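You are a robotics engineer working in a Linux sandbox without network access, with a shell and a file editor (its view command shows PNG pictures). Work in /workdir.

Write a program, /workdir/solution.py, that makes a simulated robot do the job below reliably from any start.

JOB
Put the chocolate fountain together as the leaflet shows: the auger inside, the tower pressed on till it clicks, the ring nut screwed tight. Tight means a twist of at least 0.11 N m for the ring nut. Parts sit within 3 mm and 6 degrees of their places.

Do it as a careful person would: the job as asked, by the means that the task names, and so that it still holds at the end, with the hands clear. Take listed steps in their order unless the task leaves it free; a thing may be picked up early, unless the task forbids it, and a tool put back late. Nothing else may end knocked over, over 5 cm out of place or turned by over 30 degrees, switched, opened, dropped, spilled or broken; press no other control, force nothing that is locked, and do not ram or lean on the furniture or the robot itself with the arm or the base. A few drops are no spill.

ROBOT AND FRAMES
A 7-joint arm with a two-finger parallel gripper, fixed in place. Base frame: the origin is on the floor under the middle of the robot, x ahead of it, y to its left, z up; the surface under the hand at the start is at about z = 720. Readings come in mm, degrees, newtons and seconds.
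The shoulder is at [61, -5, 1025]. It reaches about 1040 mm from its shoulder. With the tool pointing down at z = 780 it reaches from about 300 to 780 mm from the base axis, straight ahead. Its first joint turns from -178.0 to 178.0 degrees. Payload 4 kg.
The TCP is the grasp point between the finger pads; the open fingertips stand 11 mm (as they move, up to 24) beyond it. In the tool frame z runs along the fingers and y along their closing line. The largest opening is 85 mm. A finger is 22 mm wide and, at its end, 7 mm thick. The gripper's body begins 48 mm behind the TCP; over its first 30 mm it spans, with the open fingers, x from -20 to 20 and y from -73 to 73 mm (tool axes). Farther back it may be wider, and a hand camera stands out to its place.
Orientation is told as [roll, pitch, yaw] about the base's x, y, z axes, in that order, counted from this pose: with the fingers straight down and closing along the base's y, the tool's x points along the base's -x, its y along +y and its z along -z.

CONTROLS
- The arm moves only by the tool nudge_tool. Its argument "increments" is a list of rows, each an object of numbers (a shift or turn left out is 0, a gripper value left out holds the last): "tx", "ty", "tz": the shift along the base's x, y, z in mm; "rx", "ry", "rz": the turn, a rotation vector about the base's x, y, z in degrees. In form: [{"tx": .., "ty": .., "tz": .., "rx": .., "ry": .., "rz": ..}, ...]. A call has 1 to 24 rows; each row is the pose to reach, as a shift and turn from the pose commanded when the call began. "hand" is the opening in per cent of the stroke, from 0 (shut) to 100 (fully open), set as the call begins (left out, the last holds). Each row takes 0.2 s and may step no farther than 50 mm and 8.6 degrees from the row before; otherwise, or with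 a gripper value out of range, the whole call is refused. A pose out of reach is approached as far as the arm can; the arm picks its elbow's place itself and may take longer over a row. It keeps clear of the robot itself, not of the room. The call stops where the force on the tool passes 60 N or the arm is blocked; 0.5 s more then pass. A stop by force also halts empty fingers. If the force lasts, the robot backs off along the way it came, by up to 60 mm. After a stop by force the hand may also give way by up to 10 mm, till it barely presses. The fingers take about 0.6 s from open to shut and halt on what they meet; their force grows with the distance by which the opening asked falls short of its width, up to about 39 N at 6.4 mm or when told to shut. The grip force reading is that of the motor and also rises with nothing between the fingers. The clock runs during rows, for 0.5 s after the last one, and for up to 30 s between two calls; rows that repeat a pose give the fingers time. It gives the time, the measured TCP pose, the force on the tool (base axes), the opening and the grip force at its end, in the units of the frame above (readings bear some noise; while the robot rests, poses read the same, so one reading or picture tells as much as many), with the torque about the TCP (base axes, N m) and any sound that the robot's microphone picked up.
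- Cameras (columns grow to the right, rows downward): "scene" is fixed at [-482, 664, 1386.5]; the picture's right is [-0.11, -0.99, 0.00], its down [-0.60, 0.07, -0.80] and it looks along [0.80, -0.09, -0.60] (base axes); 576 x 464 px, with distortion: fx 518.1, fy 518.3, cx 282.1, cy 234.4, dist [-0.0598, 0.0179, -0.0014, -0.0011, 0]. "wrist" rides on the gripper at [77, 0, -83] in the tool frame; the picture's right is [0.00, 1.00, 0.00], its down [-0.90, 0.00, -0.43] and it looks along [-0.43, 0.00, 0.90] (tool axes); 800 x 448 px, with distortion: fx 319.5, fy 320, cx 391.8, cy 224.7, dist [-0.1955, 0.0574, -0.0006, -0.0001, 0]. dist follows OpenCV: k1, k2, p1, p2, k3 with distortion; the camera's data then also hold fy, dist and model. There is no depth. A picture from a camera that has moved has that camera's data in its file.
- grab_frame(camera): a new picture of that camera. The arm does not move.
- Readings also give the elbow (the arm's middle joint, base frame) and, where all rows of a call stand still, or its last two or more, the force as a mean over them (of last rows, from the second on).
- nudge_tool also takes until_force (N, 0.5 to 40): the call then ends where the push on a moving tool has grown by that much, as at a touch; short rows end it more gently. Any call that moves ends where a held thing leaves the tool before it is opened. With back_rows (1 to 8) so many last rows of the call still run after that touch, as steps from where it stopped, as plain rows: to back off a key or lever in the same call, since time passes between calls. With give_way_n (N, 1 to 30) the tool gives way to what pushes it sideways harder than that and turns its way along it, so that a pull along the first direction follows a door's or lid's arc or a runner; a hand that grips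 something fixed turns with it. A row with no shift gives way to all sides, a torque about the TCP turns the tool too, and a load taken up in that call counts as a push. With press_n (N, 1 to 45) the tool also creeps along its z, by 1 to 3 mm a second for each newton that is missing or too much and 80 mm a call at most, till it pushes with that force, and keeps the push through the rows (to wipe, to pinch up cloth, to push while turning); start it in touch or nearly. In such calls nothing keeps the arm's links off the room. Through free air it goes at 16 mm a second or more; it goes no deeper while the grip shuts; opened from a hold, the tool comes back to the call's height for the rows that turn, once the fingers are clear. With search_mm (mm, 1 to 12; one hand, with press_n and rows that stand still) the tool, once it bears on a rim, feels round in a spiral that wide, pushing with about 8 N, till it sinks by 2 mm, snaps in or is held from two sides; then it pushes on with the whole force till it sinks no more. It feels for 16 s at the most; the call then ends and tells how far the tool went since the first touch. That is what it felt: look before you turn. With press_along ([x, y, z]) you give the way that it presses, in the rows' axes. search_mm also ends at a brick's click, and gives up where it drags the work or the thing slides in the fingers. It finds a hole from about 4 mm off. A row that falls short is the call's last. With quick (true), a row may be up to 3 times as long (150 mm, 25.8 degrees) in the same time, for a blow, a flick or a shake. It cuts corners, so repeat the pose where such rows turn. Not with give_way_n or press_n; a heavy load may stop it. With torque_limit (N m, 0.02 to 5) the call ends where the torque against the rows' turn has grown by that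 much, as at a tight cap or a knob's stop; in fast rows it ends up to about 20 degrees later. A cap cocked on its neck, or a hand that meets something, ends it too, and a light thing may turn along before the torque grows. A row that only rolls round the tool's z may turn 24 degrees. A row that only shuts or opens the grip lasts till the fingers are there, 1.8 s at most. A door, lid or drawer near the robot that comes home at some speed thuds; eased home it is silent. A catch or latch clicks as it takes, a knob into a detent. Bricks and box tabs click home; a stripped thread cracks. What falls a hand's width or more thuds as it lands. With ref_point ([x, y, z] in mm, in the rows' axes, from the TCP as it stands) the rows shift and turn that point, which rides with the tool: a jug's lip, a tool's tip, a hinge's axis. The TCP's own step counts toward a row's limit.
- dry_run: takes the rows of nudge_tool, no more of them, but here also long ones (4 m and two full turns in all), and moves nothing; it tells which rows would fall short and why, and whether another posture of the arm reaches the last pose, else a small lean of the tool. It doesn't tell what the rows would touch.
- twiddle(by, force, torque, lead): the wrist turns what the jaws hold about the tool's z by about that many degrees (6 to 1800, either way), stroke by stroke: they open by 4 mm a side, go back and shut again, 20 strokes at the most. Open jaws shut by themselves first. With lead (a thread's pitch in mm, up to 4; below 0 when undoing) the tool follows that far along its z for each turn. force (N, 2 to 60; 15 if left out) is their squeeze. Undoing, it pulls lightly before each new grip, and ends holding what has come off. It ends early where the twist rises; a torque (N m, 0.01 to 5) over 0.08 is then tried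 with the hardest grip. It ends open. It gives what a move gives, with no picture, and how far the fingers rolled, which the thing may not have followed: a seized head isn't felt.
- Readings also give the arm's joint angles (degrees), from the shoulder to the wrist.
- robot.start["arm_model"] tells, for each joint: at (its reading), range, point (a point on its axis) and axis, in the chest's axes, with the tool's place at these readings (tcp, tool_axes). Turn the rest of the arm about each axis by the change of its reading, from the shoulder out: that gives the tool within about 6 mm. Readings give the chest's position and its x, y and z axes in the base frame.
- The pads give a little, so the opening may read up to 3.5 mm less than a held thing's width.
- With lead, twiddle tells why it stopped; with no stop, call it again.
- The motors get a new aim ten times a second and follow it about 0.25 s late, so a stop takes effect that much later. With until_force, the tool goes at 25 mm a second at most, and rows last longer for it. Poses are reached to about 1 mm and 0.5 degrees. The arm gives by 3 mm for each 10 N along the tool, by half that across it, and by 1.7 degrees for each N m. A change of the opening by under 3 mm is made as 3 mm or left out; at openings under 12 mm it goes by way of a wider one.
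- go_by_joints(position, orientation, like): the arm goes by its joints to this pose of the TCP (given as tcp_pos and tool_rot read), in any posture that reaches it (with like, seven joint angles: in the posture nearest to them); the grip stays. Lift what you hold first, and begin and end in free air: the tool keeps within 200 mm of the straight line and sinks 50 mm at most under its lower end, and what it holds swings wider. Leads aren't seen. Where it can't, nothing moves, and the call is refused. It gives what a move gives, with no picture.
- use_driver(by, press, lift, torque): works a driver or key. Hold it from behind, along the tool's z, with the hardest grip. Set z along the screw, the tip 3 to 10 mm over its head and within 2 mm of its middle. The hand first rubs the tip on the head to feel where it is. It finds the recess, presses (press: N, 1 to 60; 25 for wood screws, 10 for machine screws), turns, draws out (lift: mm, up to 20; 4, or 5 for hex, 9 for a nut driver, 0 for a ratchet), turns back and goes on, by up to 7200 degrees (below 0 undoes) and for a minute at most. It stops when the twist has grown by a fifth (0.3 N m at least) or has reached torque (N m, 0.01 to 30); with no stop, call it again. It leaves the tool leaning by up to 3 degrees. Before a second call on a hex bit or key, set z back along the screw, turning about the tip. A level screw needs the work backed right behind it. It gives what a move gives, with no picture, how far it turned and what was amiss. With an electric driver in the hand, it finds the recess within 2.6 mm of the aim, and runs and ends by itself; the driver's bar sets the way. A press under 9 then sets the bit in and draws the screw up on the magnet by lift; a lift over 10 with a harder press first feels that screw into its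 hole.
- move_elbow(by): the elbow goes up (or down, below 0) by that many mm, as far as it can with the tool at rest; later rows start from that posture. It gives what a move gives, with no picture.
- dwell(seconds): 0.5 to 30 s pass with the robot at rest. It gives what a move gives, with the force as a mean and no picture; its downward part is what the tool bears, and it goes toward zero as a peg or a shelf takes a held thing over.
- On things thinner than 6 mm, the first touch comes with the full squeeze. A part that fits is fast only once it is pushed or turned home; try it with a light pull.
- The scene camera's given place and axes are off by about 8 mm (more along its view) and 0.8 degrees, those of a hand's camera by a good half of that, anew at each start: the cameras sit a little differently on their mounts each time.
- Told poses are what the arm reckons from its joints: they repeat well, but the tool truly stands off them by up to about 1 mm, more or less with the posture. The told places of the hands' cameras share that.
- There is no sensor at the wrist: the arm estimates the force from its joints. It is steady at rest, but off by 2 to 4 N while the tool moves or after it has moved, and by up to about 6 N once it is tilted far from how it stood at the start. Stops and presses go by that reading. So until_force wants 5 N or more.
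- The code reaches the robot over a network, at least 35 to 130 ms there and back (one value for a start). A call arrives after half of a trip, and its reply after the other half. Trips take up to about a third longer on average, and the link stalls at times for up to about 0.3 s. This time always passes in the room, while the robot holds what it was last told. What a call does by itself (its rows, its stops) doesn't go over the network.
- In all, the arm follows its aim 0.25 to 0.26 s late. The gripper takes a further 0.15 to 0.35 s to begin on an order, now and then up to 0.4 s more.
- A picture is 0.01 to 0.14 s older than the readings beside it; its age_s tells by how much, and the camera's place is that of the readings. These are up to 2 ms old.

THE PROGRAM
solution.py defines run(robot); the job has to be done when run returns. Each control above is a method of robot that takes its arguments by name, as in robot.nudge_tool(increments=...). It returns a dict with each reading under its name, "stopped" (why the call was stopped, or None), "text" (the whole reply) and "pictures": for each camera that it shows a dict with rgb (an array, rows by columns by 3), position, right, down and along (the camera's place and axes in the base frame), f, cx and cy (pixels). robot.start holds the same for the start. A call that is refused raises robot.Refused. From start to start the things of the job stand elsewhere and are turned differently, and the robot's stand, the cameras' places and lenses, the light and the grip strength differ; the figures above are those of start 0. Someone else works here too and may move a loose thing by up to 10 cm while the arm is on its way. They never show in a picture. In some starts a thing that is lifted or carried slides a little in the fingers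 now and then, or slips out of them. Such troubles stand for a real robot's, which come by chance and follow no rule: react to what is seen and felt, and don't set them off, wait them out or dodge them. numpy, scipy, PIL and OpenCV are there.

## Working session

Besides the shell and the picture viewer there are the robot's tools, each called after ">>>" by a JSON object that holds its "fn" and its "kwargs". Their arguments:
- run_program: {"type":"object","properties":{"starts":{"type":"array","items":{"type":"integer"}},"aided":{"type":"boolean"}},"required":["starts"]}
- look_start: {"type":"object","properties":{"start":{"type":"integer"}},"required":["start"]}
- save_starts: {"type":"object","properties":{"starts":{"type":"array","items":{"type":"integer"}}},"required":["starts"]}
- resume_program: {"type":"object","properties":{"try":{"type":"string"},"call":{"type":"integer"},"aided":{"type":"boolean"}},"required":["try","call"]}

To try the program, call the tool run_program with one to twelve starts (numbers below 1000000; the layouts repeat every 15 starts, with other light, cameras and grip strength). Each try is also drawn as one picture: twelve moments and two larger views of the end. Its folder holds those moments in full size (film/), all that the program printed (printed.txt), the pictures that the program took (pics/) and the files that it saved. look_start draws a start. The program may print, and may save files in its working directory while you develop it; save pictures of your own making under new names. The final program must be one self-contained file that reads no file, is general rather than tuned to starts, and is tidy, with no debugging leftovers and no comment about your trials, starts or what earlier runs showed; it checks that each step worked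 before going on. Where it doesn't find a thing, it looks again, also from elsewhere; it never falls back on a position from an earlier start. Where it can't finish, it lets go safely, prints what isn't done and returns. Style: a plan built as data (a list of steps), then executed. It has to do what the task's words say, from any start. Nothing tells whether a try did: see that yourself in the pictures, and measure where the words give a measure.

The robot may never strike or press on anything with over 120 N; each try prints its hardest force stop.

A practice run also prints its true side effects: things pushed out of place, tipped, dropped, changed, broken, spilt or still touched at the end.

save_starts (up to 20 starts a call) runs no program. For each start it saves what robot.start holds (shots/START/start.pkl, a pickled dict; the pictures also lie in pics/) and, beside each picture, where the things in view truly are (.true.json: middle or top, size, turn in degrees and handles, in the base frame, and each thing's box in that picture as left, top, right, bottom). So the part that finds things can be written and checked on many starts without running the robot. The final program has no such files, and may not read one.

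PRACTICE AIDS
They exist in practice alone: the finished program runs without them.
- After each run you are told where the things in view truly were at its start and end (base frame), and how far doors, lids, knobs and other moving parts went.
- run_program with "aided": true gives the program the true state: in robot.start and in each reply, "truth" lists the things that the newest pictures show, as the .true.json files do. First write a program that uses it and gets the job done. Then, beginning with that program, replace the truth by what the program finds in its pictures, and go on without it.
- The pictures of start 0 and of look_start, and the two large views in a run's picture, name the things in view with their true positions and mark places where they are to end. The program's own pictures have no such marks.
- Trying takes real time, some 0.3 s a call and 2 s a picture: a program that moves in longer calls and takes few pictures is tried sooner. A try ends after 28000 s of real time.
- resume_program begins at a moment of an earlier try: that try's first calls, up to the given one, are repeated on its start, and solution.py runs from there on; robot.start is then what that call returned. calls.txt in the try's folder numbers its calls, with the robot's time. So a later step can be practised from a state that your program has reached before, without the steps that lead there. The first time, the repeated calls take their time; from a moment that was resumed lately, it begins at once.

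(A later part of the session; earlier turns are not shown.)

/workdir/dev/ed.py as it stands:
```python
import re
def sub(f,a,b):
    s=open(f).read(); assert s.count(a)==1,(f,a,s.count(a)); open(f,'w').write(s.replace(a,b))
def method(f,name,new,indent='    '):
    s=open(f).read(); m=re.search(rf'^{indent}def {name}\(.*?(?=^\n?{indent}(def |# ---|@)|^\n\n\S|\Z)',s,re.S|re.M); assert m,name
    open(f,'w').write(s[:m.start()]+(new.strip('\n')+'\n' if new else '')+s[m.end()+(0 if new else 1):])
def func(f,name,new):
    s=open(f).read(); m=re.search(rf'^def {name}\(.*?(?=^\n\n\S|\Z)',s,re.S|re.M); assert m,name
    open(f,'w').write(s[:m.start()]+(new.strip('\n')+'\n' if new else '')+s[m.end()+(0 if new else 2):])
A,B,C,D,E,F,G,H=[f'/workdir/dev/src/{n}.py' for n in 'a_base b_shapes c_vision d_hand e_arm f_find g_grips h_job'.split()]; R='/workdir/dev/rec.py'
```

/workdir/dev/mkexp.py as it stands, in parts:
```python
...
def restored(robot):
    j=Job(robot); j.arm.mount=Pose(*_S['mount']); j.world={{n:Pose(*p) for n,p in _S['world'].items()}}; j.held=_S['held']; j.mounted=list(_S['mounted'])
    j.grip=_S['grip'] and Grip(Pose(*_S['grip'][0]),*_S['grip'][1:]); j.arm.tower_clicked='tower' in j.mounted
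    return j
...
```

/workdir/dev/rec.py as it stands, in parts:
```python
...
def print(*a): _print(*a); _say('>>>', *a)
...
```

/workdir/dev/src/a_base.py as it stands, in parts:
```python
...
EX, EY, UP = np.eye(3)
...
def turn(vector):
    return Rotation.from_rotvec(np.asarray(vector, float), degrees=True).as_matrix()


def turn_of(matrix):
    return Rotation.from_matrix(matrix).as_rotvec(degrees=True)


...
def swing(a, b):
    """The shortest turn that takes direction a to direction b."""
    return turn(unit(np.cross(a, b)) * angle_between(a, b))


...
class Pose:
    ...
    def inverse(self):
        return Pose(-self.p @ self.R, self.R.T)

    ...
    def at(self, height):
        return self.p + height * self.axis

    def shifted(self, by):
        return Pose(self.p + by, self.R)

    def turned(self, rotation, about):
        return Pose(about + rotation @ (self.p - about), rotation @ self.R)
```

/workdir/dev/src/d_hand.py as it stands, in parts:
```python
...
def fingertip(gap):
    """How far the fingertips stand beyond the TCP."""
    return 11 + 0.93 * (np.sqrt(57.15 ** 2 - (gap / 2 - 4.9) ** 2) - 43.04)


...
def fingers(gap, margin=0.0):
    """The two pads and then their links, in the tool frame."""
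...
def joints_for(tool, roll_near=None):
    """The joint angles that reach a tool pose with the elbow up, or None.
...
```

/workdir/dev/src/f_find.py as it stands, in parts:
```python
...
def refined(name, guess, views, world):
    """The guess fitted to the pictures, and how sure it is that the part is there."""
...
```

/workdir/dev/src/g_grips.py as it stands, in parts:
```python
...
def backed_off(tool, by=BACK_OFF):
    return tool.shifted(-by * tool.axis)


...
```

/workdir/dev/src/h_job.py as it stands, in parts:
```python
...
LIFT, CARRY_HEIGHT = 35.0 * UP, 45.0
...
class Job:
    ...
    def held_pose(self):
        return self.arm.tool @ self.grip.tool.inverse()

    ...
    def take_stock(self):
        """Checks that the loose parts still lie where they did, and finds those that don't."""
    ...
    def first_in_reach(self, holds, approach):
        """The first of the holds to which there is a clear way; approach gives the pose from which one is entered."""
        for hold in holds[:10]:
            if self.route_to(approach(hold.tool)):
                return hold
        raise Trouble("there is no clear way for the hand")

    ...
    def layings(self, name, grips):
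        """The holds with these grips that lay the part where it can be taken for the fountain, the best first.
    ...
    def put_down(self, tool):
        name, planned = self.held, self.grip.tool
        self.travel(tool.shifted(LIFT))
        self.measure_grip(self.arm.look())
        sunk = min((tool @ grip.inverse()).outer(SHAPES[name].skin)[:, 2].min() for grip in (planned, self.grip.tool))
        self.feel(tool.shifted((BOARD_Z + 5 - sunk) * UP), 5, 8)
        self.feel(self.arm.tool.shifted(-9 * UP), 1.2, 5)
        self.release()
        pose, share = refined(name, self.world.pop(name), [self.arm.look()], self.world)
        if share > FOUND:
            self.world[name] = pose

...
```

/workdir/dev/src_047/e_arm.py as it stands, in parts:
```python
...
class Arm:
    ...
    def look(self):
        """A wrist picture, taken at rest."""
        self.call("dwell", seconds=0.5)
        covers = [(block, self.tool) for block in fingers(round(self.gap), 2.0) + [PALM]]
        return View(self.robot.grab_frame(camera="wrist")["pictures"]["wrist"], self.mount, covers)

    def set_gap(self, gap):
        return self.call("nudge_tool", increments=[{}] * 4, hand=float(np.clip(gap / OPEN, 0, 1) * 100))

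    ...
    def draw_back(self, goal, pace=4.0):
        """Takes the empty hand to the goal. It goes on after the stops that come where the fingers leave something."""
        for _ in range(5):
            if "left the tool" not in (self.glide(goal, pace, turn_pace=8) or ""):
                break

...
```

```bash
cd /workdir; cat dev/src/c_vision.py dev/src/f_find.py
```

```text
# ---------------------------------------------------------------- pictures

def sample(image, pixels):
    """The image's values at these pixels; zero outside of it."""
    flat = pixels.reshape(-1, 2).astype(np.float32)
    padded = np.pad(flat, ((0, 1024 - len(flat) % 1024), (0, 0))).reshape(-1, 1024, 2)
    values = cv2.remap(image, padded, None, cv2.INTER_LINEAR)
    return values.reshape((-1,) + image.shape[2:])[:len(flat)].reshape(pixels.shape[:-1] + image.shape[2:])


def doubled(normals):
    """A direction without its sign, as the vector of twice its angle."""
    return np.stack([normals[..., 0] ** 2 - normals[..., 1] ** 2, 2 * normals[..., 0] * normals[..., 1]], -1)


class View:
    """A picture, its camera, and the colours and edges in it. Covers are the parts of the hand in view."""

    def __init__(self, picture, mount=Pose(), covers=()):
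        axes = np.array([picture["right"], picture["down"], picture["along"]]).T
        self.told = Pose(picture["position"], Rotation.from_matrix(axes).as_matrix())
        self.covers = list(covers)
        self.place(mount, np.zeros(3))
        self.focal, self.centre = (float(picture["f"]), float(picture["fy"])), (float(picture["cx"]), float(picture["cy"]))
        self.distortion = [float(value) for value in picture["dist"]]
        self.size = np.array(picture["rgb"].shape[1::-1])
        red, green, blue = np.moveaxis(np.log(picture["rgb"].astype(np.float32) + 20), 2, 0)
        light = 0.35 * red + 0.5 * green + 0.15 * blue
        self.pinkness = cv2.GaussianBlur(red + blue - 2 * green, None, 1.0)
        self.green = cv2.GaussianBlur(green - red, None, 2.0) > 0.25
        self.edges = self._edges(np.dstack([light, 2.5 * (red - green), 0.8 * (green - blue)]))
        strength = np.linalg.norm(self.edges, axis=2, keepdims=True)
        self.faint = float(max(3.5 * np.percentile(strength, 35), 0.025))
        self.outline = cv2.resize(self.edges * strength / (strength ** 2 + self.faint ** 2), tuple(self.size),
                                  interpolation=cv2.INTER_AREA)

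    def place(self, mount, drift):
        """Corrects the camera's told pose by how it sits on its mount, and by the arm's error at this posture."""
        self.mount, self.drift, self.camera = mount, drift, (self.told @ mount).shifted(drift)

    @staticmethod
    def _edges(channels):
        """At twice the resolution: each edge's doubled normal, as long as the edge is strong."""
        large = cv2.GaussianBlur(cv2.resize(channels, None, fx=2, fy=2, interpolation=cv2.INTER_CUBIC), None, 1.0)
        large[..., 1:] = cv2.GaussianBlur(large[..., 1:], None, 1.2)
        slopes = np.stack([cv2.Scharr(large, -1, *order, scale=1 / 16) for order in ((1, 0), (0, 1))], -1)
        tensor = doubled(slopes).sum(2)
        return tensor / np.sqrt(np.linalg.norm(tensor, axis=2, keepdims=True) + 1e-9)

    def project(self, points, shifts=None):
        """The pixels of these points; with shifts, one set of them for each shift."""
        local = np.moveaxis(self.camera.inner(points), -1, 0)
        if shifts is not None:
            local = np.float32(local)[:, None] + np.float32(shifts @ self.camera.R).T[..., None]
        x, y = local[:2] / np.maximum(local[2], 1.0)
        k1, k2, p1, p2, k3 = self.distortion
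        rr = np.minimum(x * x + y * y, 3.5)
        scale = 1 + rr * (k1 + rr * (k2 + rr * k3)) + 2 * (p1 * y + p2 * x)
        return np.stack([self.centre[0] + self.focal[0] * (x * scale + p2 * rr),
                         self.centre[1] + self.focal[1] * (y * scale + p1 * rr)], -1)

    def wiped(self, bodies, blur):
        """A copy of the view for a rough search: its outline is softer, and blank where no part can be.

        That is on the hand, on these bodies and on anything green.
        """
        blank = self.green.astype(np.uint8)
        for shape, pose in bodies + self.covers:
            points = pose.outer(shape.skin)
            points = points[self.camera.inner(points)[:, 2] > 10]
            if len(points):
                cv2.fillConvexPoly(blank, cv2.convexHull(self.project(points).round().astype(np.int32)), 1)
        view = self.softened(blur, cv2.dilate(blank, np.ones((7, 7)))[..., None] == 0)
        view.covers = []
        return view

    def unexplained(self, world):
        """A copy of the view without the edges that the world's bodies account for."""
        known = np.zeros_like(self.outline)
        for name, pose in world.items():
            points, normals, _ = self.trace(SHAPES[name], pose, bodies_of(world, [name]), 2)
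            for pixel, direction in zip(self.project(points).round().astype(int).tolist(), doubled(normals).tolist()):
                cv2.circle(known, pixel, 2, direction, -1)
        view = copy(self)
        view.outline = self.outline * ((unit(self.outline) * known).sum(2, keepdims=True) < 0.7)
        return view

    def softened(self, blur, kept=True):
        view = copy(self)
        view.outline = cv2.GaussianBlur(self.outline * kept, None, blur)
        return view

    def sees(self, points, bodies=()):
        """Which of the points are in the picture, and hidden neither by the hand nor by the bodies."""
        pixels = self.project(points)
        seen = (pixels > 3).all(1) & (pixels < self.size - 4).all(1) & (self.camera.inner(points)[:, 2] > 20)
        for shape, pose in list(bodies) + self.covers:
            if seen.any():
                seen[seen] = ~shape.hides(pose.inner(points[seen]), pose.inner(self.camera.p))
        return seen

    def trace(self, shape, pose, bodies, pixels_apart):
        """The visible points of a body's edges, their normals in the picture, and their share of its outline."""
        eye = pose.inner(self.camera.p)
        spacing = max(pixels_apart * np.linalg.norm(eye - shape.middle) / self.focal[0], 1.0)
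        points, tangents = shape.edges(eye, spacing)
        facing = ~shape.hides(points, eye)
        points, tangents = pose.outer(points[facing]), tangents[facing] @ pose.R.T
        seen = self.sees(points, bodies)
        points, tangents = points[seen], tangents[seen]
        along = unit(self.project(points + 0.1 * tangents) - self.project(points))
        return points, np.c_[along[:, 1], -along[:, 0]], seen.sum() / max(len(seen), 1)

    def snap(self, pixels, normals, reach):
        """How far along its normal the likeliest edge lies from each pixel, and how clear that edge is."""
        offsets = steps_within(1.5 * reach + 0.5, 0.25)
        lines = pixels[:, None] + offsets[:, None] * normals[:, None]
        edges = sample(self.edges, 2 * lines + 0.5)
        length = np.linalg.norm(edges, axis=2) + 1e-9
        profile = length * np.maximum((edges * doubled(normals)[:, None]).sum(2) / length, 0) ** 3
        before, here, after = profile[:, :-2], profile[:, 1:-1], profile[:, 2:]
        clarity = np.where((here > before) & (here >= after), here ** 2 / (here ** 2 + self.faint ** 2), 0)
        best = np.arange(len(pixels)), (clarity * here ** 0.3 * np.exp(-0.5 * (offsets[1:-1] / reach) ** 2)).argmax(1)
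        vertex = (after - before)[best] / (2 * (2 * here - before - after)[best] + 1e-9)
        return offsets[1:-1][best[1]] + 0.25 * np.clip(vertex, -1, 1), clarity[best]


def bodies_of(world, without=()):
    return [(SHAPES[name], pose) for name, pose in world.items() if name not in without]


def scan(name, pose, shifts, views, world):
    """How well the pictures' edges follow the body's outline at each of these shifts from the pose."""
    total, weight = np.zeros(len(shifts)), 0.3
    for view in views:
        points, normals, share = view.trace(SHAPES[name], pose, bodies_of(world, [name]), 5)
        if share > 0.2:
            found = sample(view.outline, view.project(points, shifts)).reshape(len(shifts), -1)
            total += share * found @ np.float32(doubled(normals)).ravel() / len(points)
            weight += share
    return total / weight


def support(name, pose, views, world):
    """The share of the body's visible outline that lies on edges, and how much of the outline is in view."""
    total = weight = 0.0
    for view in views:
        points, normals, share = view.trace(SHAPES[name], pose, bodies_of(world, [name]), 3)
        if share > 0.1:
            offsets, clarity = view.snap(view.project(points), normals, 1.0)
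            total += share * np.mean(clarity * np.exp(-0.5 * (offsets / 0.8) ** 2))
            weight += share
    return total / max(weight, 1e-6), weight


def fit(world, slacks, views, reach=2.5, axes=np.eye(3), drift=0.0, remount=False):
    """Moves the bodies named in slacks onto the pictures' edges, and returns the world with their new poses.

    A slack tells how far a body may be off: three shifts along the axes, then three turns about them.
    With drift, each camera may be off by about so much too; with remount, so may their common mount.
    """
    world, names = dict(world), list(slacks)
    first_view, first_mount = 6 * len(names), 6 * len(names) + 3 * len(views)
    slack = np.r_[np.ravel([slacks[name] for name in names]), [drift] * 3 * len(views),
                  remount * np.repeat([5, 0.7], 3)] + 1e-4
    moved = np.r_[np.zeros(first_view), np.ravel([view.drift for view in views]) * (drift > 0), np.zeros(6)]
    for width in np.geomspace(reach, 0.8, 5):
        rows, misses, weights = [np.zeros((0, len(slack)))], [[]], [[]]
        for (i, name), (k, view) in product(enumerate(names), enumerate(views)):
            pose, camera = world[name], view.camera
            points, normals, share = view.trace(SHAPES[name], pose, bodies_of(world, [name]), 3)
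            if share < 0.05:
                continue
            pixels = view.project(points)
            offsets, clarity = view.snap(pixels, normals, width)
            slope = np.einsum("dpc,pc->pd", view.project(points + 0.1 * np.eye(3)[:, None]) - pixels, normals) / 0.1
            row = np.zeros((len(points), len(slack)))
            row[:, 6 * i:6 * i + 3] = slope @ axes
            row[:, 6 * i + 3:6 * i + 6] = np.radians(np.cross(points - pose.outer(SHAPES[name].middle), slope)) @ axes
            row[:, first_view + 3 * k:first_view + 3 * k + 3] = -slope
            row[:, first_mount:] = -np.c_[slope @ camera.R, np.radians(np.cross(points - camera.p, slope)) @ camera.R]
            rows.append(row)
            misses.append(offsets)
            weights.append(clarity)
        rows, misses, weights = np.vstack(rows), np.concatenate(misses), np.concatenate(weights)
        step = np.zeros(len(slack))
        for scale in np.array([1, 0.7, 0.5, 0.5]) * width:
            weighted = rows.T * (weights / (1 + ((rows @ step - misses) / scale) ** 2) ** 2)
            step = np.linalg.solve(weighted @ rows + np.diag(slack ** -2), weighted @ misses - moved * slack ** -2)
        moved += step
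        for name, change in zip(names, step[:first_view].reshape(-1, 6)):
            middle = world[name].outer(SHAPES[name].middle)
            world[name] = world[name].turned(turn(axes @ change[3:]), middle).shifted(axes @ change[:3])
        for view, change in zip(views, step[first_view:first_mount].reshape(-1, 3)):
            view.place(view.mount @ Pose(step[-6:-3], turn(step[-3:])), view.drift + change)
    return world


# ---------------------------------------------------------------- finding the kit

BASE_ON_BOARD = Pose([45, 0, 0])
PEGS_ON_BOARD = {"pin": Pose([90, -150, 0]), "peg": Pose([85, -255, 0])}
FLAT, LOOSE, FIXED = (20, 20, 0, 0, 0, 5), (6, 6, 3, 8, 8, 8), (0,) * 6
GLIMPSED, FOUND, CLEAR = 0.35, 0.45, 0.65
TILE = 60


def peaks(scores, places, apart, count):
    """The indices of the best scores whose places lie apart."""
    scores, found = np.array(scores, float), []
    while len(found) < count and np.isfinite(scores).any():
        found.append(int(scores.argmax()))
        scores[np.linalg.norm(places - places[found[-1]], axis=1) < apart] = -np.inf
    return found


def find_board(view):
    """The rough pose of the pink board that has the red base on it, or None."""
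    xs, ys = np.arange(-500, 1000, 8), np.arange(-1000, 1000, 8)
    places, plain = grid(xs, ys, [BOARD_Z]), np.median(view.pinkness)
    red = (sample(view.pinkness, view.project(places + 26 * UP)) > plain + 0.65) & view.sees(places + 26 * UP)
    filled = cv2.GaussianBlur(red.reshape(len(xs), len(ys)).astype(np.float32), None, 5).ravel()
    pinkness = np.clip(view.pinkness, plain - 0.4, plain + 0.4)
    rim, _ = SHAPES["board"].edges(None, 6)
    shifts = grid(steps_within(30, 6), steps_within(30, 6), [0])[:, None]
    best, best_contrast = None, 0.12
    for index, heading in product([i for i in peaks(filled, places, 100, 5) if filled[i] > 0.4], range(0, 360, 3)):
        board = Pose(places[index], spin(heading)) @ BASE_ON_BOARD.inverse()
        lines = board.outer(rim * [0.93, 0.97, 1]), board.outer(rim * [1.07, 1.03, 1])
        seen = view.sees(lines[0]) & view.sees(lines[1])
        inside, outside = (sample(pinkness, view.project(line[seen] + shifts)) for line in lines)
        contrast = (inside - outside).sum(1) / max(seen.sum(), len(rim) / 2)
        if contrast.max() > best_contrast:
            best, best_contrast = board.shifted(shifts[contrast.argmax(), 0]), contrast.max()
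    return best


def square(reach, step):
    return grid(steps_within(reach, step), steps_within(reach, step), [0])


def best_of(name, poses, shifts, views, world):
    """The best match among all of these poses at all of these shifts."""
    scores = np.array([scan(name, pose, shifts, views, world) for pose in poses])
    which, shift = np.unravel_index(scores.argmax(), scores.shape)
    return poses[which].shifted(shifts[shift])


def find_fixtures(board, views):
    """The base, the board with its pegs and the leaflet, from the board's rough pose; or None."""
    base = board @ BASE_ON_BOARD
    facing = [view for view in views if view.trace(SHAPES["base"], base, [], 5)[2] > 0.4]
    for view in facing:
        view.place(view.mount, base.p - best_of("base", [base], square(60, 1.5), [view], {}).p)
    world = fit({"base": base}, {"base": FIXED}, facing, drift=40)
    world = fit(world, {"base": FLAT}, views, drift=0.3, remount=True)
    if support("base", world["base"], views, world)[0] < FOUND:
        return None
    boards = [Pose(world["base"].p, spin(angle) @ board.R) @ BASE_ON_BOARD.inverse() for angle in steps_within(9, 0.4)]
    world["board"] = best_of("board", boards, square(2, 1), views, world)
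    world = fit(world, {"base": FLAT, "board": FLAT}, views, drift=0.3, remount=True)
    return {**world, **{name: world["board"] @ place for name, place in PEGS_ON_BOARD.items()}}


def find_leaflet(views, world):
    behind = world["board"] @ Pose([250, 0, TABLE_Z - BOARD_Z])
    guess = best_of("leaflet", [behind @ Pose(R=spin(angle)) for angle in steps_within(24, 1.5)],
                    grid(steps_within(80, 3), steps_within(130, 4), [0]) @ behind.R.T, views[:2], world)
    return fit({**world, "leaflet": guess}, {"leaflet": FLAT}, views, reach=4)["leaflet"]


def resting(name, axes):
    """The part with these axes, its lowest point at the origin's height and its middle over the origin."""
    shape = SHAPES[name]
    lowest = (shape.section @ [-np.hypot(*axes[2, :2]), axes[2, 2]]).min()
    return Pose(-lowest * UP - axes @ shape.middle * [1, 1, 0], axes)


def rests(name):
    """The ways in which a part can rest on a level surface, in groups, the usual ones first."""
    def lying(tilt, step):
        return [resting(name, spin(heading) @ spin(tilt, 1)) for heading in range(0, 360, step)]

    standing, inverted = lying(0, 360), lying(180, 360)
    return {"tower": [lying(94, 5), standing + inverted], "auger": [standing, lying(90, 6)],
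            "ring nut": [standing, lying(90, 15)]}.get(name, [standing, inverted])


def attitudes(name):
    """The part leaning every way. The ring nut's two ends are alike."""
    step, most = np.degrees(9 / SHAPES[name].reach), 90 if name == "ring nut" else 180
    return [resting(name, spin(heading) @ spin(tilt, 1)) for tilt in np.linspace(0, most, int(most / step) + 2)
            for heading in np.linspace(0, 360, int(360 * np.sin(np.radians(tilt)) / step) + 2)[1:]]


class Ground:
    """What a part comes to rest on: the table, the board and, as a map of their heights, the named bodies."""

    CELL, SIZE = 2.0, 1200

    def __init__(self, world, names=()):
        self.board, self.map = world["board"], np.zeros((self.SIZE, self.SIZE), np.float32)
        self.corner = self.board.p - self.CELL * self.SIZE / 2
        for name in names:
            shape, pose = SHAPES[name], world[name]
            points = grid(*[steps_within(shape.reach, self.CELL)] * 3) + pose.outer(shape.middle)
            points = points[shape.distance(pose.inner(points)) < 0.5]
            columns, rows, _ = ((points - self.corner) / self.CELL).round().astype(int).clip(0, self.SIZE - 1).T
            np.maximum.at(self.map, (rows, columns), points[:, 2])

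    def landings(self, skin, places):
        """The places at the heights where a part with this skin lands. Near the board's edge it also rests on the table."""
        outside = (np.abs(self.board.inner(places)[:, :2]) - BOARD_TOP[-1][:2]).max(1)
        heights = sample(self.map, (skin + places[:, None] - self.corner)[..., :2] / self.CELL) - skin[:, 2]
        return np.c_[places[:, :2], np.maximum(heights.max(1), np.interp(outside, [0, 20], [BOARD_Z, TABLE_Z]))]


def tiles_by_clutter(views, world, span):
    """Squares of the table out to span from the board's middle, those first that show most that isn't known yet."""
    tiles = world["board"].outer(grid(np.arange(-170, 340, TILE), steps_within(span, TILE), [0]))
    points = (tiles[:, None] + square(24, 12) + 10 * UP).reshape(-1, 3)
    seen = np.array([view.sees(points, bodies_of(world)) for view in views]).reshape(len(views), len(tiles), -1)
    outlines = [view.wiped(bodies_of(world, ["board", "pin"]), 0.9).outline for view in views]
    clutter = [sample(cv2.GaussianBlur(np.linalg.norm(outline, axis=2), None, 5), view.project(points))
               for view, outline in zip(views, outlines)]
    clutter = (np.reshape(clutter, seen.shape) * seen).sum(0) / (seen.sum(0) + 0.5)
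    clutter *= world["board"].inner(points)[:, 0].reshape(clutter.shape) > -160
    return tiles[np.argsort(-np.sort(clutter)[:, -4:].mean(1))]


def leanings(name, pose, count=2):
    """The pose, and the part leant a little to all sides about its middle."""
    middle, step = pose.outer(SHAPES[name].middle), np.degrees(2.2 / SHAPES[name].reach)
    return [pose.turned(turn(pose.R @ lean), middle) for lean in square(count, 1) * step]


def refined(name, guess, views, world):
    """The guess fitted to the pictures, and how sure it is that the part is there."""
    views = sorted(views, key=lambda view: -view.trace(SHAPES[name], guess, bodies_of(world, [name]), 5)[2]
                   / np.linalg.norm(view.camera.p - guess.p))
    shifts = grid(steps_within(6, 1), steps_within(6, 1), (-2.5, 0, 2.5))
    guess = best_of(name, leanings(name, guess), shifts, views[:3], world)
    pose = fit({**world, name: guess}, {name: LOOSE}, views)[name]
    share, in_view = support(name, pose, views, world)
    return pose, share * min(in_view / 0.5, 1)


def located(name, pose, view, world, slack, reach, leans=2):
    """The part's pose near the given one in a single picture, and the share of its outline that is found there.

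    Where the given pose doesn't fit well, the part is sought within reach of it. A slack that allows no turn
    about z is meant along the part's own axes.
    """
    def fitted(start):
        found = fit({**world, name: start}, {name: slack}, [view], reach=3.5, axes=axes)[name]
        return found, support(name, found, [view], world)[0]

    axes = np.eye(3) if slack[5] else pose.R
    best, best_share = fitted(pose)
    if best_share < CLEAR:
        sight = pose.outer(SHAPES[name].middle) - view.camera.p
        step = 3 * np.linalg.norm(sight) / view.focal[0]
        depths = steps_within(reach, step * np.linalg.norm(sight) / SHAPES[name].reach) if slack[2] else [0]
        shifts = grid(steps_within(reach, step), steps_within(reach, step), depths)
        shifts = shifts @ (swing(UP, sight) if slack[2] else axes).T
        poses, soft = leanings(name, pose, leans), view.softened(1.5)
        scores = np.array([scan(name, start, shifts, [soft], world) for start in poses])
        for which in np.argsort(-scores.max(1))[:3]:
            found, share = fitted(poses[which].shifted(shifts[scores[which].argmax()]))
            if share > best_share + 0.04:
                best, best_share = found, share
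    return best, best_share


def best_on_tiles(name, poses, tiles, step, ground, rough_views, views, world):
    """The likeliest of these poses anywhere on the tiles, found in the rough views, and how sure it is."""
    shape, spots, guesses, scores = SHAPES[name], square(TILE / 2, step) @ world["board"].R.T, [], []
    for tile in tiles:
        points = ground.landings(np.zeros((1, 3)), tile + square(24, 12)) + 10 * UP
        worth = [view.sees(points, bodies_of(world)).mean() ** 2 / np.linalg.norm(view.camera.p - tile) for view in views]
        nearest = [rough_views[index] for index in np.argsort(worth)[-3:]]
        for pose in poses:
            places = ground.landings(pose.outer(shape.skin[::3]), tile + spots)
            middle = np.median(places, axis=0)
            matches = scan(name, pose.shifted(middle), places - middle, nearest, {})
            guesses.append(pose.shifted(places[matches.argmax()]))
            scores.append(matches.max())
    finds = [(0.0, None, 0.0)]
    marks = np.array([np.r_[guess.outer(shape.middle), guess.axis * shape.reach] for guess in guesses])
    for index in peaks(scores, marks, 15, 10):
        if scores[index] > 0.6 * max(scores):
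            pose, share = refined(name, guesses[index], views, world)
            if distance_of(pose.outer(shape.skin), world, ["board", "leaflet", "pin", "peg"]) > -5:
                finds.append((share + scores[index], pose, min(share, share + scores[index] - 0.25)))
    return max(finds, key=lambda find: find[0])[1:]


def find_resting(name, views, world, span=480):
    """The part's likeliest pose on the level, out to span from the board's middle, and how sure it is."""
    tiles, ground, finds = tiles_by_clutter(views, world, span), Ground(world), []
    rough_views = [view.wiped(bodies_of(world, ["board", "pin"]), 0.9) for view in views]
    for poses in rests(name):
        count = max(900 // len(poses), len(tiles) // 9)
        finds.append(best_on_tiles(name, poses, tiles[:count], 2.5, ground, rough_views, views, world))
        if finds[-1][1] > FOUND:
            break
    return max(finds, key=lambda find: find[1])


def find_leaning(name, views, world):
    """The part's likeliest pose where it has fallen on the fountain or against something, and how sure it is."""
    board, tiles = world["board"], tiles_by_clutter(views, world, 480)
    tiles = np.vstack([tiles[board.inner(tiles)[:, 0] > -150][:8], world["base"].p + square(TILE, TILE) @ board.R.T])
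    ground = Ground(world, set(world) - {"board", "leaflet", "pin", "peg"})
    rough_views = [view.unexplained(world).wiped([], 2.0) for view in views]
    return best_on_tiles(name, attitudes(name), tiles, 4, ground, rough_views, views, world)
```

```bash
cd /workdir; cat dev/rec.py dev/load.py dev/sum.sh dev/calls.py dev/mkexp.py
```

```text
# ---- practice recorder
import pickle as _pickle, traceback as _tb, time as _time
np.set_printoptions(suppress=True, precision=1, linewidth=200)
_LOG, _SNAPS, _TRUTH = [], [], {}
_NAMES = {'fountain base': 'base', 'fountain bowl': 'bowl', 'fountain tower': 'tower', 'chocolate fountain kit board': 'board', 'chocolate fountain leaflet': 'leaflet'}
def _say(*a): _LOG.append(f'[{len(_R.log) - 1} p{len(_SNAPS) - 1} {_R.t:.0f}s] ' + ' '.join(str(x) for x in a))
def _lean(rep): return {k: rep[k] for k in rep.keys() if k not in ('pictures', 'arm_model')}
class _Rec:
    def __init__(s, robot):
        s._r = robot; s.start = robot.start; s.Refused = robot.Refused; s.log = [('start', {}, _lean(robot.start))]; s.t = 0
    def __getattr__(s, name):
        def f(**kw):
            try: rep = getattr(s._r, name)(**kw)
            except s.Refused as e:
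                s.log.append((name, kw, str(e))); _say('REFUSED', name, e); raise
            s.log.append((name, kw, _lean(rep))); s.t = rep.get('time', s.t)
            if name == 'grab_frame':
                _TRUTH.clear(); _TRUTH.update({_NAMES.get(t['name'], t['name']): t for t in rep.get('truth') or []})
                j = _JOB[0]; P = lambda p: (p.p, p.R)
                _SNAPS.append(dict(i=len(s.log) - 1, cam=kw['camera'], world={n: P(p) for n, p in j.world.items()}, held=j.held, mounted=list(j.mounted),
                                   grip=j.grip and (P(j.grip.tool), j.grip.width, j.grip.opening, j.grip.cost), mount=P(j.arm.mount), tool=P(j.arm.tool), gap=j.arm.gap, joints=j.arm.joints, truth=dict(_TRUTH)))
            if rep.get('heard') or rep.get('stopped') or name == 'twiddle':
                _say(name, 'heard', rep.get('heard'), '|', (rep.get('stopped') or '').replace('the force on the tool changed by as much as was asked', 'TOUCH').split('; the commanded')[0][:110], rep.get('tcp_pos'), rep.get('ft_force'), rep.get('finger_gap'), rep.get('fingers rolled', ''))
            return rep
        return f
_JOB = []
def _wrap(name, after=None, before=None):
    f = getattr(Job, name)
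    def g(self, *a, **k):
        b = before(self, *a) if before else None
        r = f(self, *a, **k)
        if after: after(self, r, b, *a)
        return r
    setattr(Job, name, g)
def _d(a, b): return f'{a.p - b.p} {angle_between(a.axis, b.axis):.1f}deg'
def _sh(n, s): return '%.2f' % support(n, s.world[n], [_V[0]], s.world)[0]
_V = [None]; _look = Arm.look
def _lk(s): _V[0] = _look(s); return _V[0]
Arm.look = _lk
def _err(n, p): return f"ERR {p.outer(SHAPES[n].middle) - _TRUTH[n]['centre']} tilt {p.tilt:.0f}/{_TRUTH[n]['tilt']}" if n in _TRUTH and p else ''
_wrap('__init__', before=lambda s, r: _JOB.insert(0, s))
_wrap('take', before=lambda s, n, h: _say('TAKE', n, 'cost %.0f' % h.cost, 'lean %.0f' % angle_between(h.tool.axis, -UP), 'open', h.grip.opening, joints_for(h.tool).round()), after=lambda s, r, b, n, h: _say('  gap', s.grip.width))
_wrap('look_closely', before=lambda s, n: s.world[n], after=lambda s, r, b, n: _say('  close look', _sh(n, s), _d(s.world[n], b), _err(n, s.world[n])))
def _mg(s, r, b, v):
    t = s.arm.tool.shifted(v.drift); p = t @ s.grip.tool.inverse()
    _say('  grip', _d(s.grip.tool.inverse(), b.inverse()), 'sup %.2f' % support(s.held, p, [v], s.world)[0], 'at', p.p - s.world['base'].p, 'tilt %.1f' % p.tilt, _err(s.held, p))
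_wrap('measure_grip', before=lambda s, v: s.grip.tool, after=_mg)
def _at(s): p = s.arm.tool @ s.grip.tool.inverse(); return p.p - s.world['base'].p
_low = Job.lower
def _lower(s, a, e, o, *m, **k):
    b = _at(s) - o; r = _low(s, a, e, o, *m, **k); _say('  lower', b, '->', _at(s) - o, 'F', s.arm.force); return r
Job.lower = _lower
_wrap('find_on_fountain', after=lambda s, r, b, n, v: _say('  SEAT', n, r and (_d(r, s.on_axis(PLACES[n].seat)), '%.2f' % support(n, r, [v], s.world)[0]), _err(n, r), _err('base', s.world['base'])))
_wrap('centre_on_nut', after=lambda s, r, b, t: _say('  NUT h %.1f' % r, s.world['ring nut'].p - s.world['base'].p, 'tool', s.arm.tool.inner(s.world['ring nut'].at(15)), 'J7 %.0f' % s.arm.joints[6], _err('ring nut', s.world['ring nut'])))
_wrap('put_down', before=lambda s, t: _say('PUT DOWN', s.held, t.p))
_wrap('find_missing', before=lambda s: [n for n in PLACES if n not in s.world], after=lambda s, r, b: b and _say('SEARCHED', {n: n in s.world and (s.world[n].outer(SHAPES[n].middle).round().tolist(), round(s.world[n].tilt)) for n in b}))
_run = run; _print = print
def print(*a): _print(*a); _say('>>>', *a)
def run(robot):
    global _R
    _R = _Rec(robot); t0 = _time.process_time()
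    try: _run(_R)
    except Exception: print(_tb.format_exc())
    finally:
        _say('CPU %.0f s' % (_time.process_time() - t0))
        open('log.txt', 'w').write('\n'.join(_LOG) + '\n')
        _pickle.dump((_R.log, _SNAPS), open('snaps.pkl', 'wb'))
import glob,pickle,sys,time
for _f in sorted(glob.glob('/workdir/dev/src/*.py')): exec(compile(open(_f).read(),_f,'exec'))
from PIL import Image
np.set_printoptions(suppress=True,precision=2,linewidth=200)
def log_of(run): return pickle.load(open(glob.glob(f'/workdir/runs/{run}*')[0]+'/log.pkl','rb'))
def view_of(l,mount=Pose()):
    tool=Pose(l['p'],l['R']); cov=[(b,tool) for b in fingers(round(l.get('gap',85)),2.0)+[PALM]] if l.get('cam','wrist')=='wrist' else []
    v=View(l['pic'],mount if l.get('cam','wrist')=='wrist' else Pose(),cov); v.rgb=l['pic']['rgb']; v.tool=tool; return v
def overlay(v,world,names=None,k=1.0,box=None,dot=1):
    x0,y0,x1,y1=box or (0,0,*v.size); M=np.array([[k,0,-k*x0],[0,k,-k*y0]],float)
    im=cv2.warpAffine(v.rgb,M,(int(k*(x1-x0)),int(k*(y1-y0))),flags=cv2.INTER_CUBIC)
    for n in names or world:
        P,N,s=v.trace(SHAPES[n],world[n],bodies_of(world,[n]),4)
        for u in v.project(P)@M[:,:2].T+M[:,2]: cv2.circle(im,tuple(np.round(u*8).astype(int)),8*dot-3,(0,80,255),-1,cv2.LINE_AA,3)
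    return im
def zoom(v,world,n,size=420,names=None):
    P,N,s=v.trace(SHAPES[n],world[n],[],4)
    if len(P)==0: return np.zeros((size,size,3),np.uint8)
    uv=v.project(P); c=(uv.min(0)+uv.max(0))/2; h=(uv.max(0)-uv.min(0)).max()/2+10
    im=overlay(v,world,names or [n],size/2/h,(c[0]-h,c[1]-h,c[0]+h,c[1]+h)); return cv2.resize(im,(size,size))
def sheet(ims,cols,out='/tmp/m.png'):
    h=max(i.shape[0] for i in ims); w=max(i.shape[1] for i in ims); W=np.zeros((h*((len(ims)+cols-1)//cols),w*cols,3),np.uint8)
    for j,i in enumerate(ims): W[j//cols*h:j//cols*h+i.shape[0],j%cols*w:j%cols*w+i.shape[1]]=i
    Image.fromarray(W).save(out)
TRUE={'fountain base':'base','fountain bowl':'bowl','fountain tower':'tower','chocolate fountain kit board':'board','chocolate fountain leaflet':'leaflet'}
DEBUG=False
def rec_of(run): return pickle.load(open(sorted(glob.glob(f'/workdir/runs/*{run}'))[-1]+'/rec.pkl','rb'))
def shots_of(rec):
    out=[]; truth={}
    for i,(n,kw,r) in enumerate(rec):
        if isinstance(r,str): continue
        if 'tcp_pos' in r: last=r
        for t in r.get('truth') or []: truth[TRUE.get(t['name'],t['name'])]=t
        if n=='grab_frame':
            R=Rotation.from_euler('xyz',last['tool_rot'],degrees=True).as_matrix()@TOOL_DOWN
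            out.append(dict(i=i,cam=kw['camera'],pic=r['pictures'][kw['camera']],p=np.array(last['tcp_pos']),R=R,gap=last['finger_gap'],truth=dict(truth)))
    return out
import json,os
def run_dir(run): return sorted(glob.glob(f'/workdir/runs/*{run}*' if run[0]!='s' else f'/workdir/runs/*{run}'))[-1]
def snaps_of(run):
    d=run_dir(run); log,S=pickle.load(open(d+'/snaps.pkl','rb'))
    files=sorted((f for f in glob.glob(d+'/pics/*.png') if not os.path.basename(f).startswith('000')),key=lambda f:int(os.path.basename(f).split('_')[0]))
    assert len(files)==len(S),(len(files),len(S))
    for s,f in zip(S,files): s['file']=f
    return log,S
class _Arm: pass
def job_at(s):
    d=json.load(open(s['file'][:-4]+'.json')); d['rgb']=np.array(Image.open(s['file']).convert('RGB'))
    j=Job.__new__(Job); j.arm=_Arm(); j.arm.tool=Pose(*s['tool']); j.arm.gap=s['gap']; j.arm.mount=Pose(*s['mount']); j.arm.joints=s['joints']
    j.world={n:Pose(*p) for n,p in s['world'].items()}; j.held=s['held']; j.mounted=list(s['mounted']); j.grip=s['grip'] and Grip(Pose(*s['grip'][0]),*s['grip'][1:]); j.fountain_lost=False
    v=view_of(dict(pic=d,p=j.arm.tool.p,R=j.arm.tool.R,gap=s['gap'],cam=s['cam']),j.arm.mount); j.arm.look=lambda:v
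    return j,v
def full_world(j,v):
    w=dict(j.world)
    if j.held: w[j.held]=j.arm.tool.shifted(v.drift)@j.grip.tool.inverse()
    return w
# usage: sum.sh RUN  -> the notable lines of each try's log
for d in /workdir/runs/$1_*; do echo "== $(basename $d)"; grep -E ">>>|\]  (pop|[a-mo-r]|[t-z])[a-z]*( \||$)|REFUSED|SEARCHED|PUT DOWN|CPU|DROP|Error|_Stop" $d/log.txt | grep -v "tower has come loose" | sed 's/nudge_tool heard//; s/the commanded.*//; s/ | .*//; s/>>> [a-z ]*: />>> /' | cut -c1-150 | head -${2:-22}; done
import sys,pickle,glob,numpy as np
log,S=pickle.load(open(sorted(glob.glob(f'/workdir/runs/*{sys.argv[1]}*'))[-1]+'/snaps.pkl','rb'))
for a in sys.argv[2:]:
  lo,hi=map(int,a.split('-'))
  for i in range(lo,hi+1):
    n,kw,r=log[i]
    if n in('grab_frame','dwell') or isinstance(r,str): continue
    k={a:(round(b,1) if isinstance(b,float) else b) for a,b in kw.items() if a not in('increments','like','position','orientation','press_along')}
    inc=kw.get('increments'); inc=inc and (len(inc),[round(inc[-1].get(c,0),1) for c in('tx','ty','tz')])
    print(i,n[:5],inc or '',k or '',r['tcp_pos'],'F',r['ft_force'],r['finger_gap'],r['grip_force'],r.get('heard') or '',(r['stopped'] or '').replace('the force on the tool changed by as much as was asked', 'TOUCH')[:45])
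  print()
# usage: mkexp.py RUN PICINDEX EXPFILE  -> solution.py that restores the job's state as at that picture; prints the call to resume from
import sys,pickle,glob,base64
exec(open('/workdir/dev/load.py').read())
log,S=snaps_of(sys.argv[1]); s=dict(S[int(sys.argv[2])]); s.pop('truth')
src=''.join(open(f).read() for f in sorted(glob.glob('/workdir/dev/src/*.py')))
L=lambda x: [L(y) for y in x] if isinstance(x,(tuple,list)) else x.tolist() if hasattr(x,'tolist') else {k:L(v) for k,v in x.items()} if isinstance(x,dict) else x
src+=f'''
_S={L(s)!r}
def restored(robot):
    j=Job(robot); j.arm.mount=Pose(*_S['mount']); j.world={{n:Pose(*p) for n,p in _S['world'].items()}}; j.held=_S['held']; j.mounted=list(_S['mounted'])
    j.grip=_S['grip'] and Grip(Pose(*_S['grip'][0]),*_S['grip'][1:]); j.arm.tower_clicked='tower' in j.mounted
    return j
'''+open(sys.argv[3]).read()+open('/workdir/dev/rec.py').read()
open('/workdir/solution.py','w').write(src); compile(src,'x','exec'); print('resume',run_dir(sys.argv[1]),'call',s['i']-1)
```

```bash
cd /workdir; sh dev/sum.sh 049 40 | cut -c1-130 | head -120
```

```text
== 049_start55
[179 p31 296s] DROP large tier [ -1.4 -24.7 221. ]
[181 p31 301s] >>> the large tier has left the fingers
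[194 p35 319s] SEARCHED {'large tier': ([620.0, 88.0, 737.0], 176)}
[210 p37 349s] PUT DOWN large tier [ 517.5 -100.1  808.5]
[233 p43 389s] SEARCHED {'large tier': ([642.0, 65.0, 737.0], 176)}
[245 p45 415s] PUT DOWN large tier [ 519.1 -100.7  808.7]
[269 p51 456s] SEARCHED {'large tier': ([636.0, 59.0, 737.0], 177)}
[284 p53 484s] PUT DOWN large tier [ 519.7 -100.3  809.2]
[296 p55 508s] >>> the large tier lies badly
[316 p61 546s] SEARCHED {'large tier': ([489.0, 108.0, 739.0], 176), 'small tier': ([436.0, 164.0, 739.0], 1)}
[322 p62 562s] >>> the arm was stopped: stopped in row 11: the force on the tool changed by as much as was asked; 
[334 p64 590s] >>> the arm was stopped: stopped in row 10: the force on the tool changed by as much as was asked; 
[346 p66 618s] >>> the arm was stopped: stopped in row 9: the force on the tool changed by as much as was asked; 
[358 p68 646s] >>> the arm was stopped: stopped in row 10: the force on the tool changed by as much as was asked; 
[370 p70 675s] >>> the arm was stopped: stopped in row 9: the force on the tool changed by as much as was asked; 
[374 p70 686s] >>> Not done: slide the large tier down the tower; slide the medium tier down the tower; slide the small tier down 
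[374 p70 686s] CPU 134 s
== 049_start56
[200 p32 347s] DROP large tier [107.5 -76.9 235.2]
[202 p32 351s] >>> the large tier has left the fingers
[215 p36 370s] SEARCHED {'large tier': ([476.0, 437.0, 741.0], 1)}
[216 p36 370s] REFUSED go_by_joints it found no way there; nothing moved
[240 p38 415s] REFUSED go_by_joints it found no way there; nothing moved
[251 p38 432s] REFUSED go_by_joints it found no way there; nothing moved
[308 p44 527s] DROP medium tier [-99.1  52.2 227.9]
[310 p44 531s] >>> the medium tier has left the fingers
[323 p48 546s] SEARCHED {'medium tier': ([146.0, 631.0, 739.0], 175)}
[328 p49 571s] >>> the medium tier has to be taken another way
[348 p52 616s] PUT DOWN medium tier [135.6 521.3 798.4]
[373 p58 673s] SEARCHED {'medium tier': ([188.0, 543.0, 740.0], 175)}
[387 p60 703s] PUT DOWN medium tier [497.8 274.5 802.1]
[411 p66 748s] SEARCHED {'medium tier': ([431.0, 377.0, 738.0], 180)}
[426 p68 779s] PUT DOWN medium tier [141.2 512.7 802.2]
[438 p70 810s] >>> the medium tier lies badly
[452 p74 830s] SEARCHED {'medium tier': ([204.0, 476.0, 737.0], 174)}
[464 p76 860s] PUT DOWN medium tier [494.4 277.3 802.9]
[488 p82 906s] SEARCHED {'medium tier': ([473.0, 356.0, 739.0], 173)}
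[498 p84 933s] PUT DOWN medium tier [137.3 512.6 802.9]
[523 p90 979s] SEARCHED {'medium tier': ([220.0, 506.0, 739.0], 175)}
[539 p92 1011s] PUT DOWN medium tier [495.2 275.4 802.6]
[552 p94 1040s] >>> the medium tier lies badly
[566 p98 1062s] SEARCHED {'medium tier': ([442.0, 353.0, 738.0], 174)}
[577 p100 1090s] PUT DOWN medium tier [138.2 513.  803.1]
[601 p106 1135s] SEARCHED {'medium tier': ([230.0, 500.0, 738.0], 179)}
[615 p108 1165s] PUT DOWN medium tier [496.4 275.4 802.1]
[640 p114 1214s] SEARCHED {'medium tier': ([428.0, 386.0, 738.0], 179)}
[651 p116 1240s] PUT DOWN medium tier [141.3 512.  803.1]
[663 p118 1268s] >>> the medium tier lies badly
[677 p122 1288s] SEARCHED {'medium tier': ([196.0, 514.0, 738.0], 175)}
[683 p123 1307s] >>> the medium tier is no longer where it was
[697 p127 1328s] SEARCHED {'medium tier': ([185.0, 589.0, 740.0], 179)}
[709 p129 1358s] PUT DOWN medium tier [134.7 498.2 798.4]
[733 p135 1405s] SEARCHED {'medium tier': ([154.0, 492.0, 739.0], 176)}
[747 p137 1436s] PUT DOWN medium tier [510.3 260.9 803. ]
[771 p143 1482s] SEARCHED {'medium tier': ([433.0, 378.0, 739.0], 174)}
[782 p145 1509s] PUT DOWN medium tier [141.9 511.2 803.6]
[794 p147 1539s] >>> the medium tier lies badly
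[797 p147 1548s] >>> Not done: slide the medium tier down the tower; slide the small tier down the tower; put the crown on; make s
== 049_start60
[175 p30 298s] DROP large tier [ 101.  -241.   220.7]
[177 p30 302s] >>> the large tier has left the fingers
[191 p34 324s] SEARCHED {'large tier': ([423.0, 391.0, 740.0], 0)}
[254 p42 437s] DROP medium tier [ -1.2   0.9 215.8]
[256 p42 441s] >>> the medium tier has left the fingers
[307 p58 573s] SEARCHED {'medium tier': False}
[307 p58 573s] >>> Traceback (most recent call last):
    if _lost[0] > 0 and s.mounted: raise _Stop('lost ' + need)
<run_path>._Stop: lost medium tier
[307 p58 573s] CPU 143 s
== 049_start63
[99 p21 190s] >>> the tower has to be taken another way
[118 p24 222s] PUT DOWN tower [337.8 396.8 758.6]
[223 p37 402s] DROP large tier [-94.3 257.2 415.2]
[225 p37 407s] >>> the large tier has left the fingers
[238 p41 427s] SEARCHED {'large tier': ([408.0, 732.0, 734.0], 178)}
[254 p43 459s] >>> there is no clear way for the hand
[255 p43 465s] PUT DOWN large tier [463.3 384.5 809.5]
[278 p49 507s] SEARCHED {'large tier': ([382.0, 475.0, 740.0], 0), 'ring nut': ([391.0, 563.0, 738.0], 0)}
[295 p51 538s] >>> the large tier has left the fingers
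[309 p55 561s] SEARCHED {'large tier': ([420.0, 509.0, 751.0], 10)}
[319 p56 583s] >>> the large tier has left the fingers
[335 p60 610s] SEARCHED {'large tier': ([415.0, 513.0, 751.0], 10)}
[351 p62 646s] REFUSED go_by_joints it found no way there; nothing moved
[400 p68 730s] DROP medium tier [-70.9  41.7 226.1]
[402 p68 734s] >>> the medium tier has left the fingers
[415 p72 751s] SEARCHED {'medium tier': ([56.0, 802.0, 740.0], 0)}
[463 p80 840s] DROP small tier [  68.8 -131.8  111.5]
[465 p80 844s] >>> the small tier has left the fingers
[485 p86 880s] SEARCHED {'small tier': ([362.0, 548.0, 751.0], 18)}
[585 p101 1013s] DROP crown [-172.1   75.2   44.4]
[587 p101 1018s] >>> the crown has left the fingers
[601 p105 1038s] SEARCHED {'crown': ([113.0, 743.0, 732.0], 1)}
[650 p113 1111s] DROP ring nut [102.9 -85.3 159.8]
[652 p113 1116s] >>> the ring nut has left the fingers
[665 p117 1134s] SEARCHED {'ring nut': ([394.0, 581.0, 737.0], 0)}
[692 p122 1185s] >>> The fountain is put together.
[692 p122 1185s] CPU 157 s
== 049_start64
[180 p30 302s] DROP large tier [ -0.4 -11.6 218. ]
[182 p30 307s] >>> the large tier has left the fingers
[215 p40 385s] SEARCHED {'large tier': ([677.0, 157.0, 912.0], 71)}
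[276 p48 505s] DROP medium tier [-23.9  81.3 225.3]
[278 p48 509s] >>> the medium tier has left the fingers
[291 p52 524s] SEARCHED {'medium tier': ([623.0, 347.0, 739.0], 173)}
[302 p54 556s] PUT DOWN medium tier [ 540.6 -161.4  802.8]
[327 p60 612s] SEARCHED {'medium tier': ([587.0, -179.0, 737.0], 4)}
[334 p61 628s] >>> the fingers did not shut on the medium tier as planned
[348 p65 648s] SEARCHED {'medium tier': ([529.0, -233.0, 734.0], 0)}
[432 p76 780s] DROP small tier [-17.6 -67.2 224.9]
[434 p76 784s] >>> the small tier has left the fingers
[447 p80 800s] SEARCHED {'small tier': ([523.0, -145.0, 740.0], 0)}
[533 p95 924s] DROP crown [-24.6  88.6 202.8]
[535 p95 928s] >>> the crown has left the fingers
[549 p99 944s] SEARCHED {'crown': ([627.0, 335.0, 732.0], 1)}
[604 p107 1024s] DROP ring nut [  16.4 -134.4  188.3]
[606 p107 1028s] >>> the ring nut has left the fingers
[619 p111 1044s] SEARCHED {'ring nut': ([689.0, 36.0, 737.0], 0)}
[652 p116 1092s] >>> The fountain is put together.
[652 p116 1092s] CPU 232 s
```

```bash
cd /workdir; export OMP_NUM_THREADS=1 OPENBLAS_NUM_THREADS=1; cat > /tmp/e.py <<'EOF'
exec(open('/workdir/dev/ed.py').read())
method(H,'release','''
    def release(self, on_edge=False):
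        """Lets go of the part and draws the hand back along its fingers.

        A part on its edge leans on the lower finger. The opening fingers are turned down, so that it slides off.
        """
        self.world[self.held], self.held = self.held_pose(), None
        self.arm.set_gap(self.grip.opening)
        tool = self.arm.tool
        for share in (0.4, 0.8) if on_edge else ():
            self.arm.draw_back(tool.turned(turn(share * turn_of(swing(tool.axis, -UP))), tool.at(fingertip(0))))
            self.arm.set_gap(self.arm.gap + 25)
        self.arm.draw_back(backed_off(self.arm.tool), pace=8)
''')
sub(H,'''        self.release()
        pose, share = refined(name, self.world.pop(name), [self.arm.look()], self.world)
''','''        self.release(on_edge=self.grip.width < 10 and abs(tool.R[2, 1]) > 0.5)
        pose, share = refined(name, self.world.pop(name), [self.arm.look()], self.world)
''')
EOF
python3 /tmp/e.py; cat > /tmp/x.py <<'EOF'
def run(robot):
    j=restored(robot); n=j.held
    h=j.first_in_reach(j.layings(n,[j.grip]),lambda tool: tool.shifted(LIFT))
    print('tilt',(h.tool@j.grip.tool.inverse()).tilt, 'axis',h.tool.axis, joints_for(h.tool))
    j.put_down(h.tool); print(j.arm.joints, j.arm.tool.axis)
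    j.take_stock(); print(j.world[n].p, j.world[n].tilt)
EOF
python3 dev/mkexp.py 049_start55 37 /tmp/x.py; python3 dev/mkexp.py 049_start56 52 /tmp/x.py;  python3 dev/mkexp.py 049_start55 37 /tmp/x.py
```

```text
resume /workdir/runs/049_start55 call 209
resume /workdir/runs/049_start56 call 347
resume /workdir/runs/049_start55 call 209
```

>>> {"fn": "resume_program", "kwargs": {"try": "049_start55", "call": 209, "aided": true}}

```text
start 55: the program ran to its end; ended at 397 s after 28 calls; force stops 0; side effects: none; picture: runs/050_start55/film.png
truly, at the start (base frame, mm): crown middle [453.0, 503.0, 731.0], turned -62.0 degrees; fountain bowl middle [625.0, 425.0, 745.0], turned -90.0 degrees; auger middle [670.0, 70.0, 787.0], turned -90.0 degrees; large tier middle [479.0, -91.0, 738.0], turned -137.0 degrees; medium tier middle [495.0, 340.0, 739.0], turned -90.0 degrees; small tier middle [444.0, 150.0, 739.0], turned 121.0 degrees; fountain tower middle [676.0, 16.0, 748.0], turned 8.0 degrees; ring nut middle [744.0, 197.0, 734.0], turned -96.0 degrees
truly, at the end (base frame, mm): crown middle [453.0, 503.0, 731.0], turned -62.0 degrees; fountain bowl middle [625.0, 221.0, 797.0], turned -123.0 degrees; large tier middle [539.0, -51.0, 739.0], turned 84.0 degrees; medium tier middle [495.0, 340.0, 739.0], turned -90.0 degrees; small tier middle [444.0, 150.0, 739.0], turned 121.0 degrees; fountain tower middle [625.0, 220.0, 854.0], turned -164.0 degrees; ring nut middle [744.0, 197.0, 734.0], turned -96.0 degrees; fountain base middle [625.0, 220.0, 763.0], turned -90.0 degrees; chocolate fountain kit board middle [580.0, 220.0, 730.0], turned -90.0 degrees
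tilt 40.00000000013658 axis [ 0.4  0.9 -0.1] [-51.   73.2   0.   91.5 -64.5  89.8 -84.9]
[  -4.3   31.9   29.4  103.8  -39.6   55.9 -132.9] [ 0.1  0.3 -1. ]
[539.8 -51.2 726.5] 0.3626901041335732
```

```bash
cd /workdir; export OMP_NUM_THREADS=1 OPENBLAS_NUM_THREADS=1; python3 dev/mkexp.py 049_start56 52 /tmp/x.py
```

```text
resume /workdir/runs/049_start56 call 347
```

>>> {"fn": "resume_program", "kwargs": {"try": "049_start56", "call": 347, "aided": true}}

```text
start 56: the program ran to its end; ended at 684 s after 26 calls; force stops 0; side effects: none; picture: runs/051_start56/film.png
truly, at the start (base frame, mm): crown middle [11.0, 728.0, 725.0], turned 15.0 degrees; fountain bowl middle [212.0, 672.0, 745.0], turned -45.0 degrees; auger middle [495.0, 452.0, 787.0], turned -45.0 degrees; large tier middle [444.0, 249.0, 739.0], turned 63.0 degrees; medium tier middle [180.0, 520.0, 739.0], turned -45.0 degrees; small tier middle [336.0, 357.0, 739.0], turned -45.0 degrees; fountain tower middle [546.0, 481.0, 748.0], turned 75.0 degrees; ring nut middle [492.0, 555.0, 735.0], turned 172.0 degrees; chocolate fountain kit board middle [325.0, 495.0, 730.0], turned -45.0 degrees; fountain base middle [357.0, 527.0, 763.0], turned -45.0 degrees
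truly, at the end (base frame, mm): crown middle [11.0, 728.0, 725.0], turned 15.0 degrees; fountain bowl middle [357.0, 528.0, 797.0], turned -70.0 degrees; large tier middle [358.0, 527.0, 834.0], turned 152.0 degrees; medium tier middle [182.0, 516.0, 739.0], turned -9.0 degrees; small tier middle [336.0, 357.0, 739.0], turned -45.0 degrees; fountain tower middle [357.0, 527.0, 854.0], turned -151.0 degrees; ring nut middle [492.0, 555.0, 735.0], turned 172.0 degrees; fountain base middle [357.0, 527.0, 763.0], turned -45.0 degrees; chocolate fountain kit board middle [325.0, 495.0, 730.0], turned -45.0 degrees
tilt 50.000000000096165 axis [ 1.  -0.  -0.1] [113.4  79.    0.   68.9  64.5  96.9 -31.6]
[  68.    45.8  -41.8   83.8 -132.1  -71.7  175.3] [ 0.3 -0.  -1. ]
[180.3 516.  727. ] 0.47459382063047956
```

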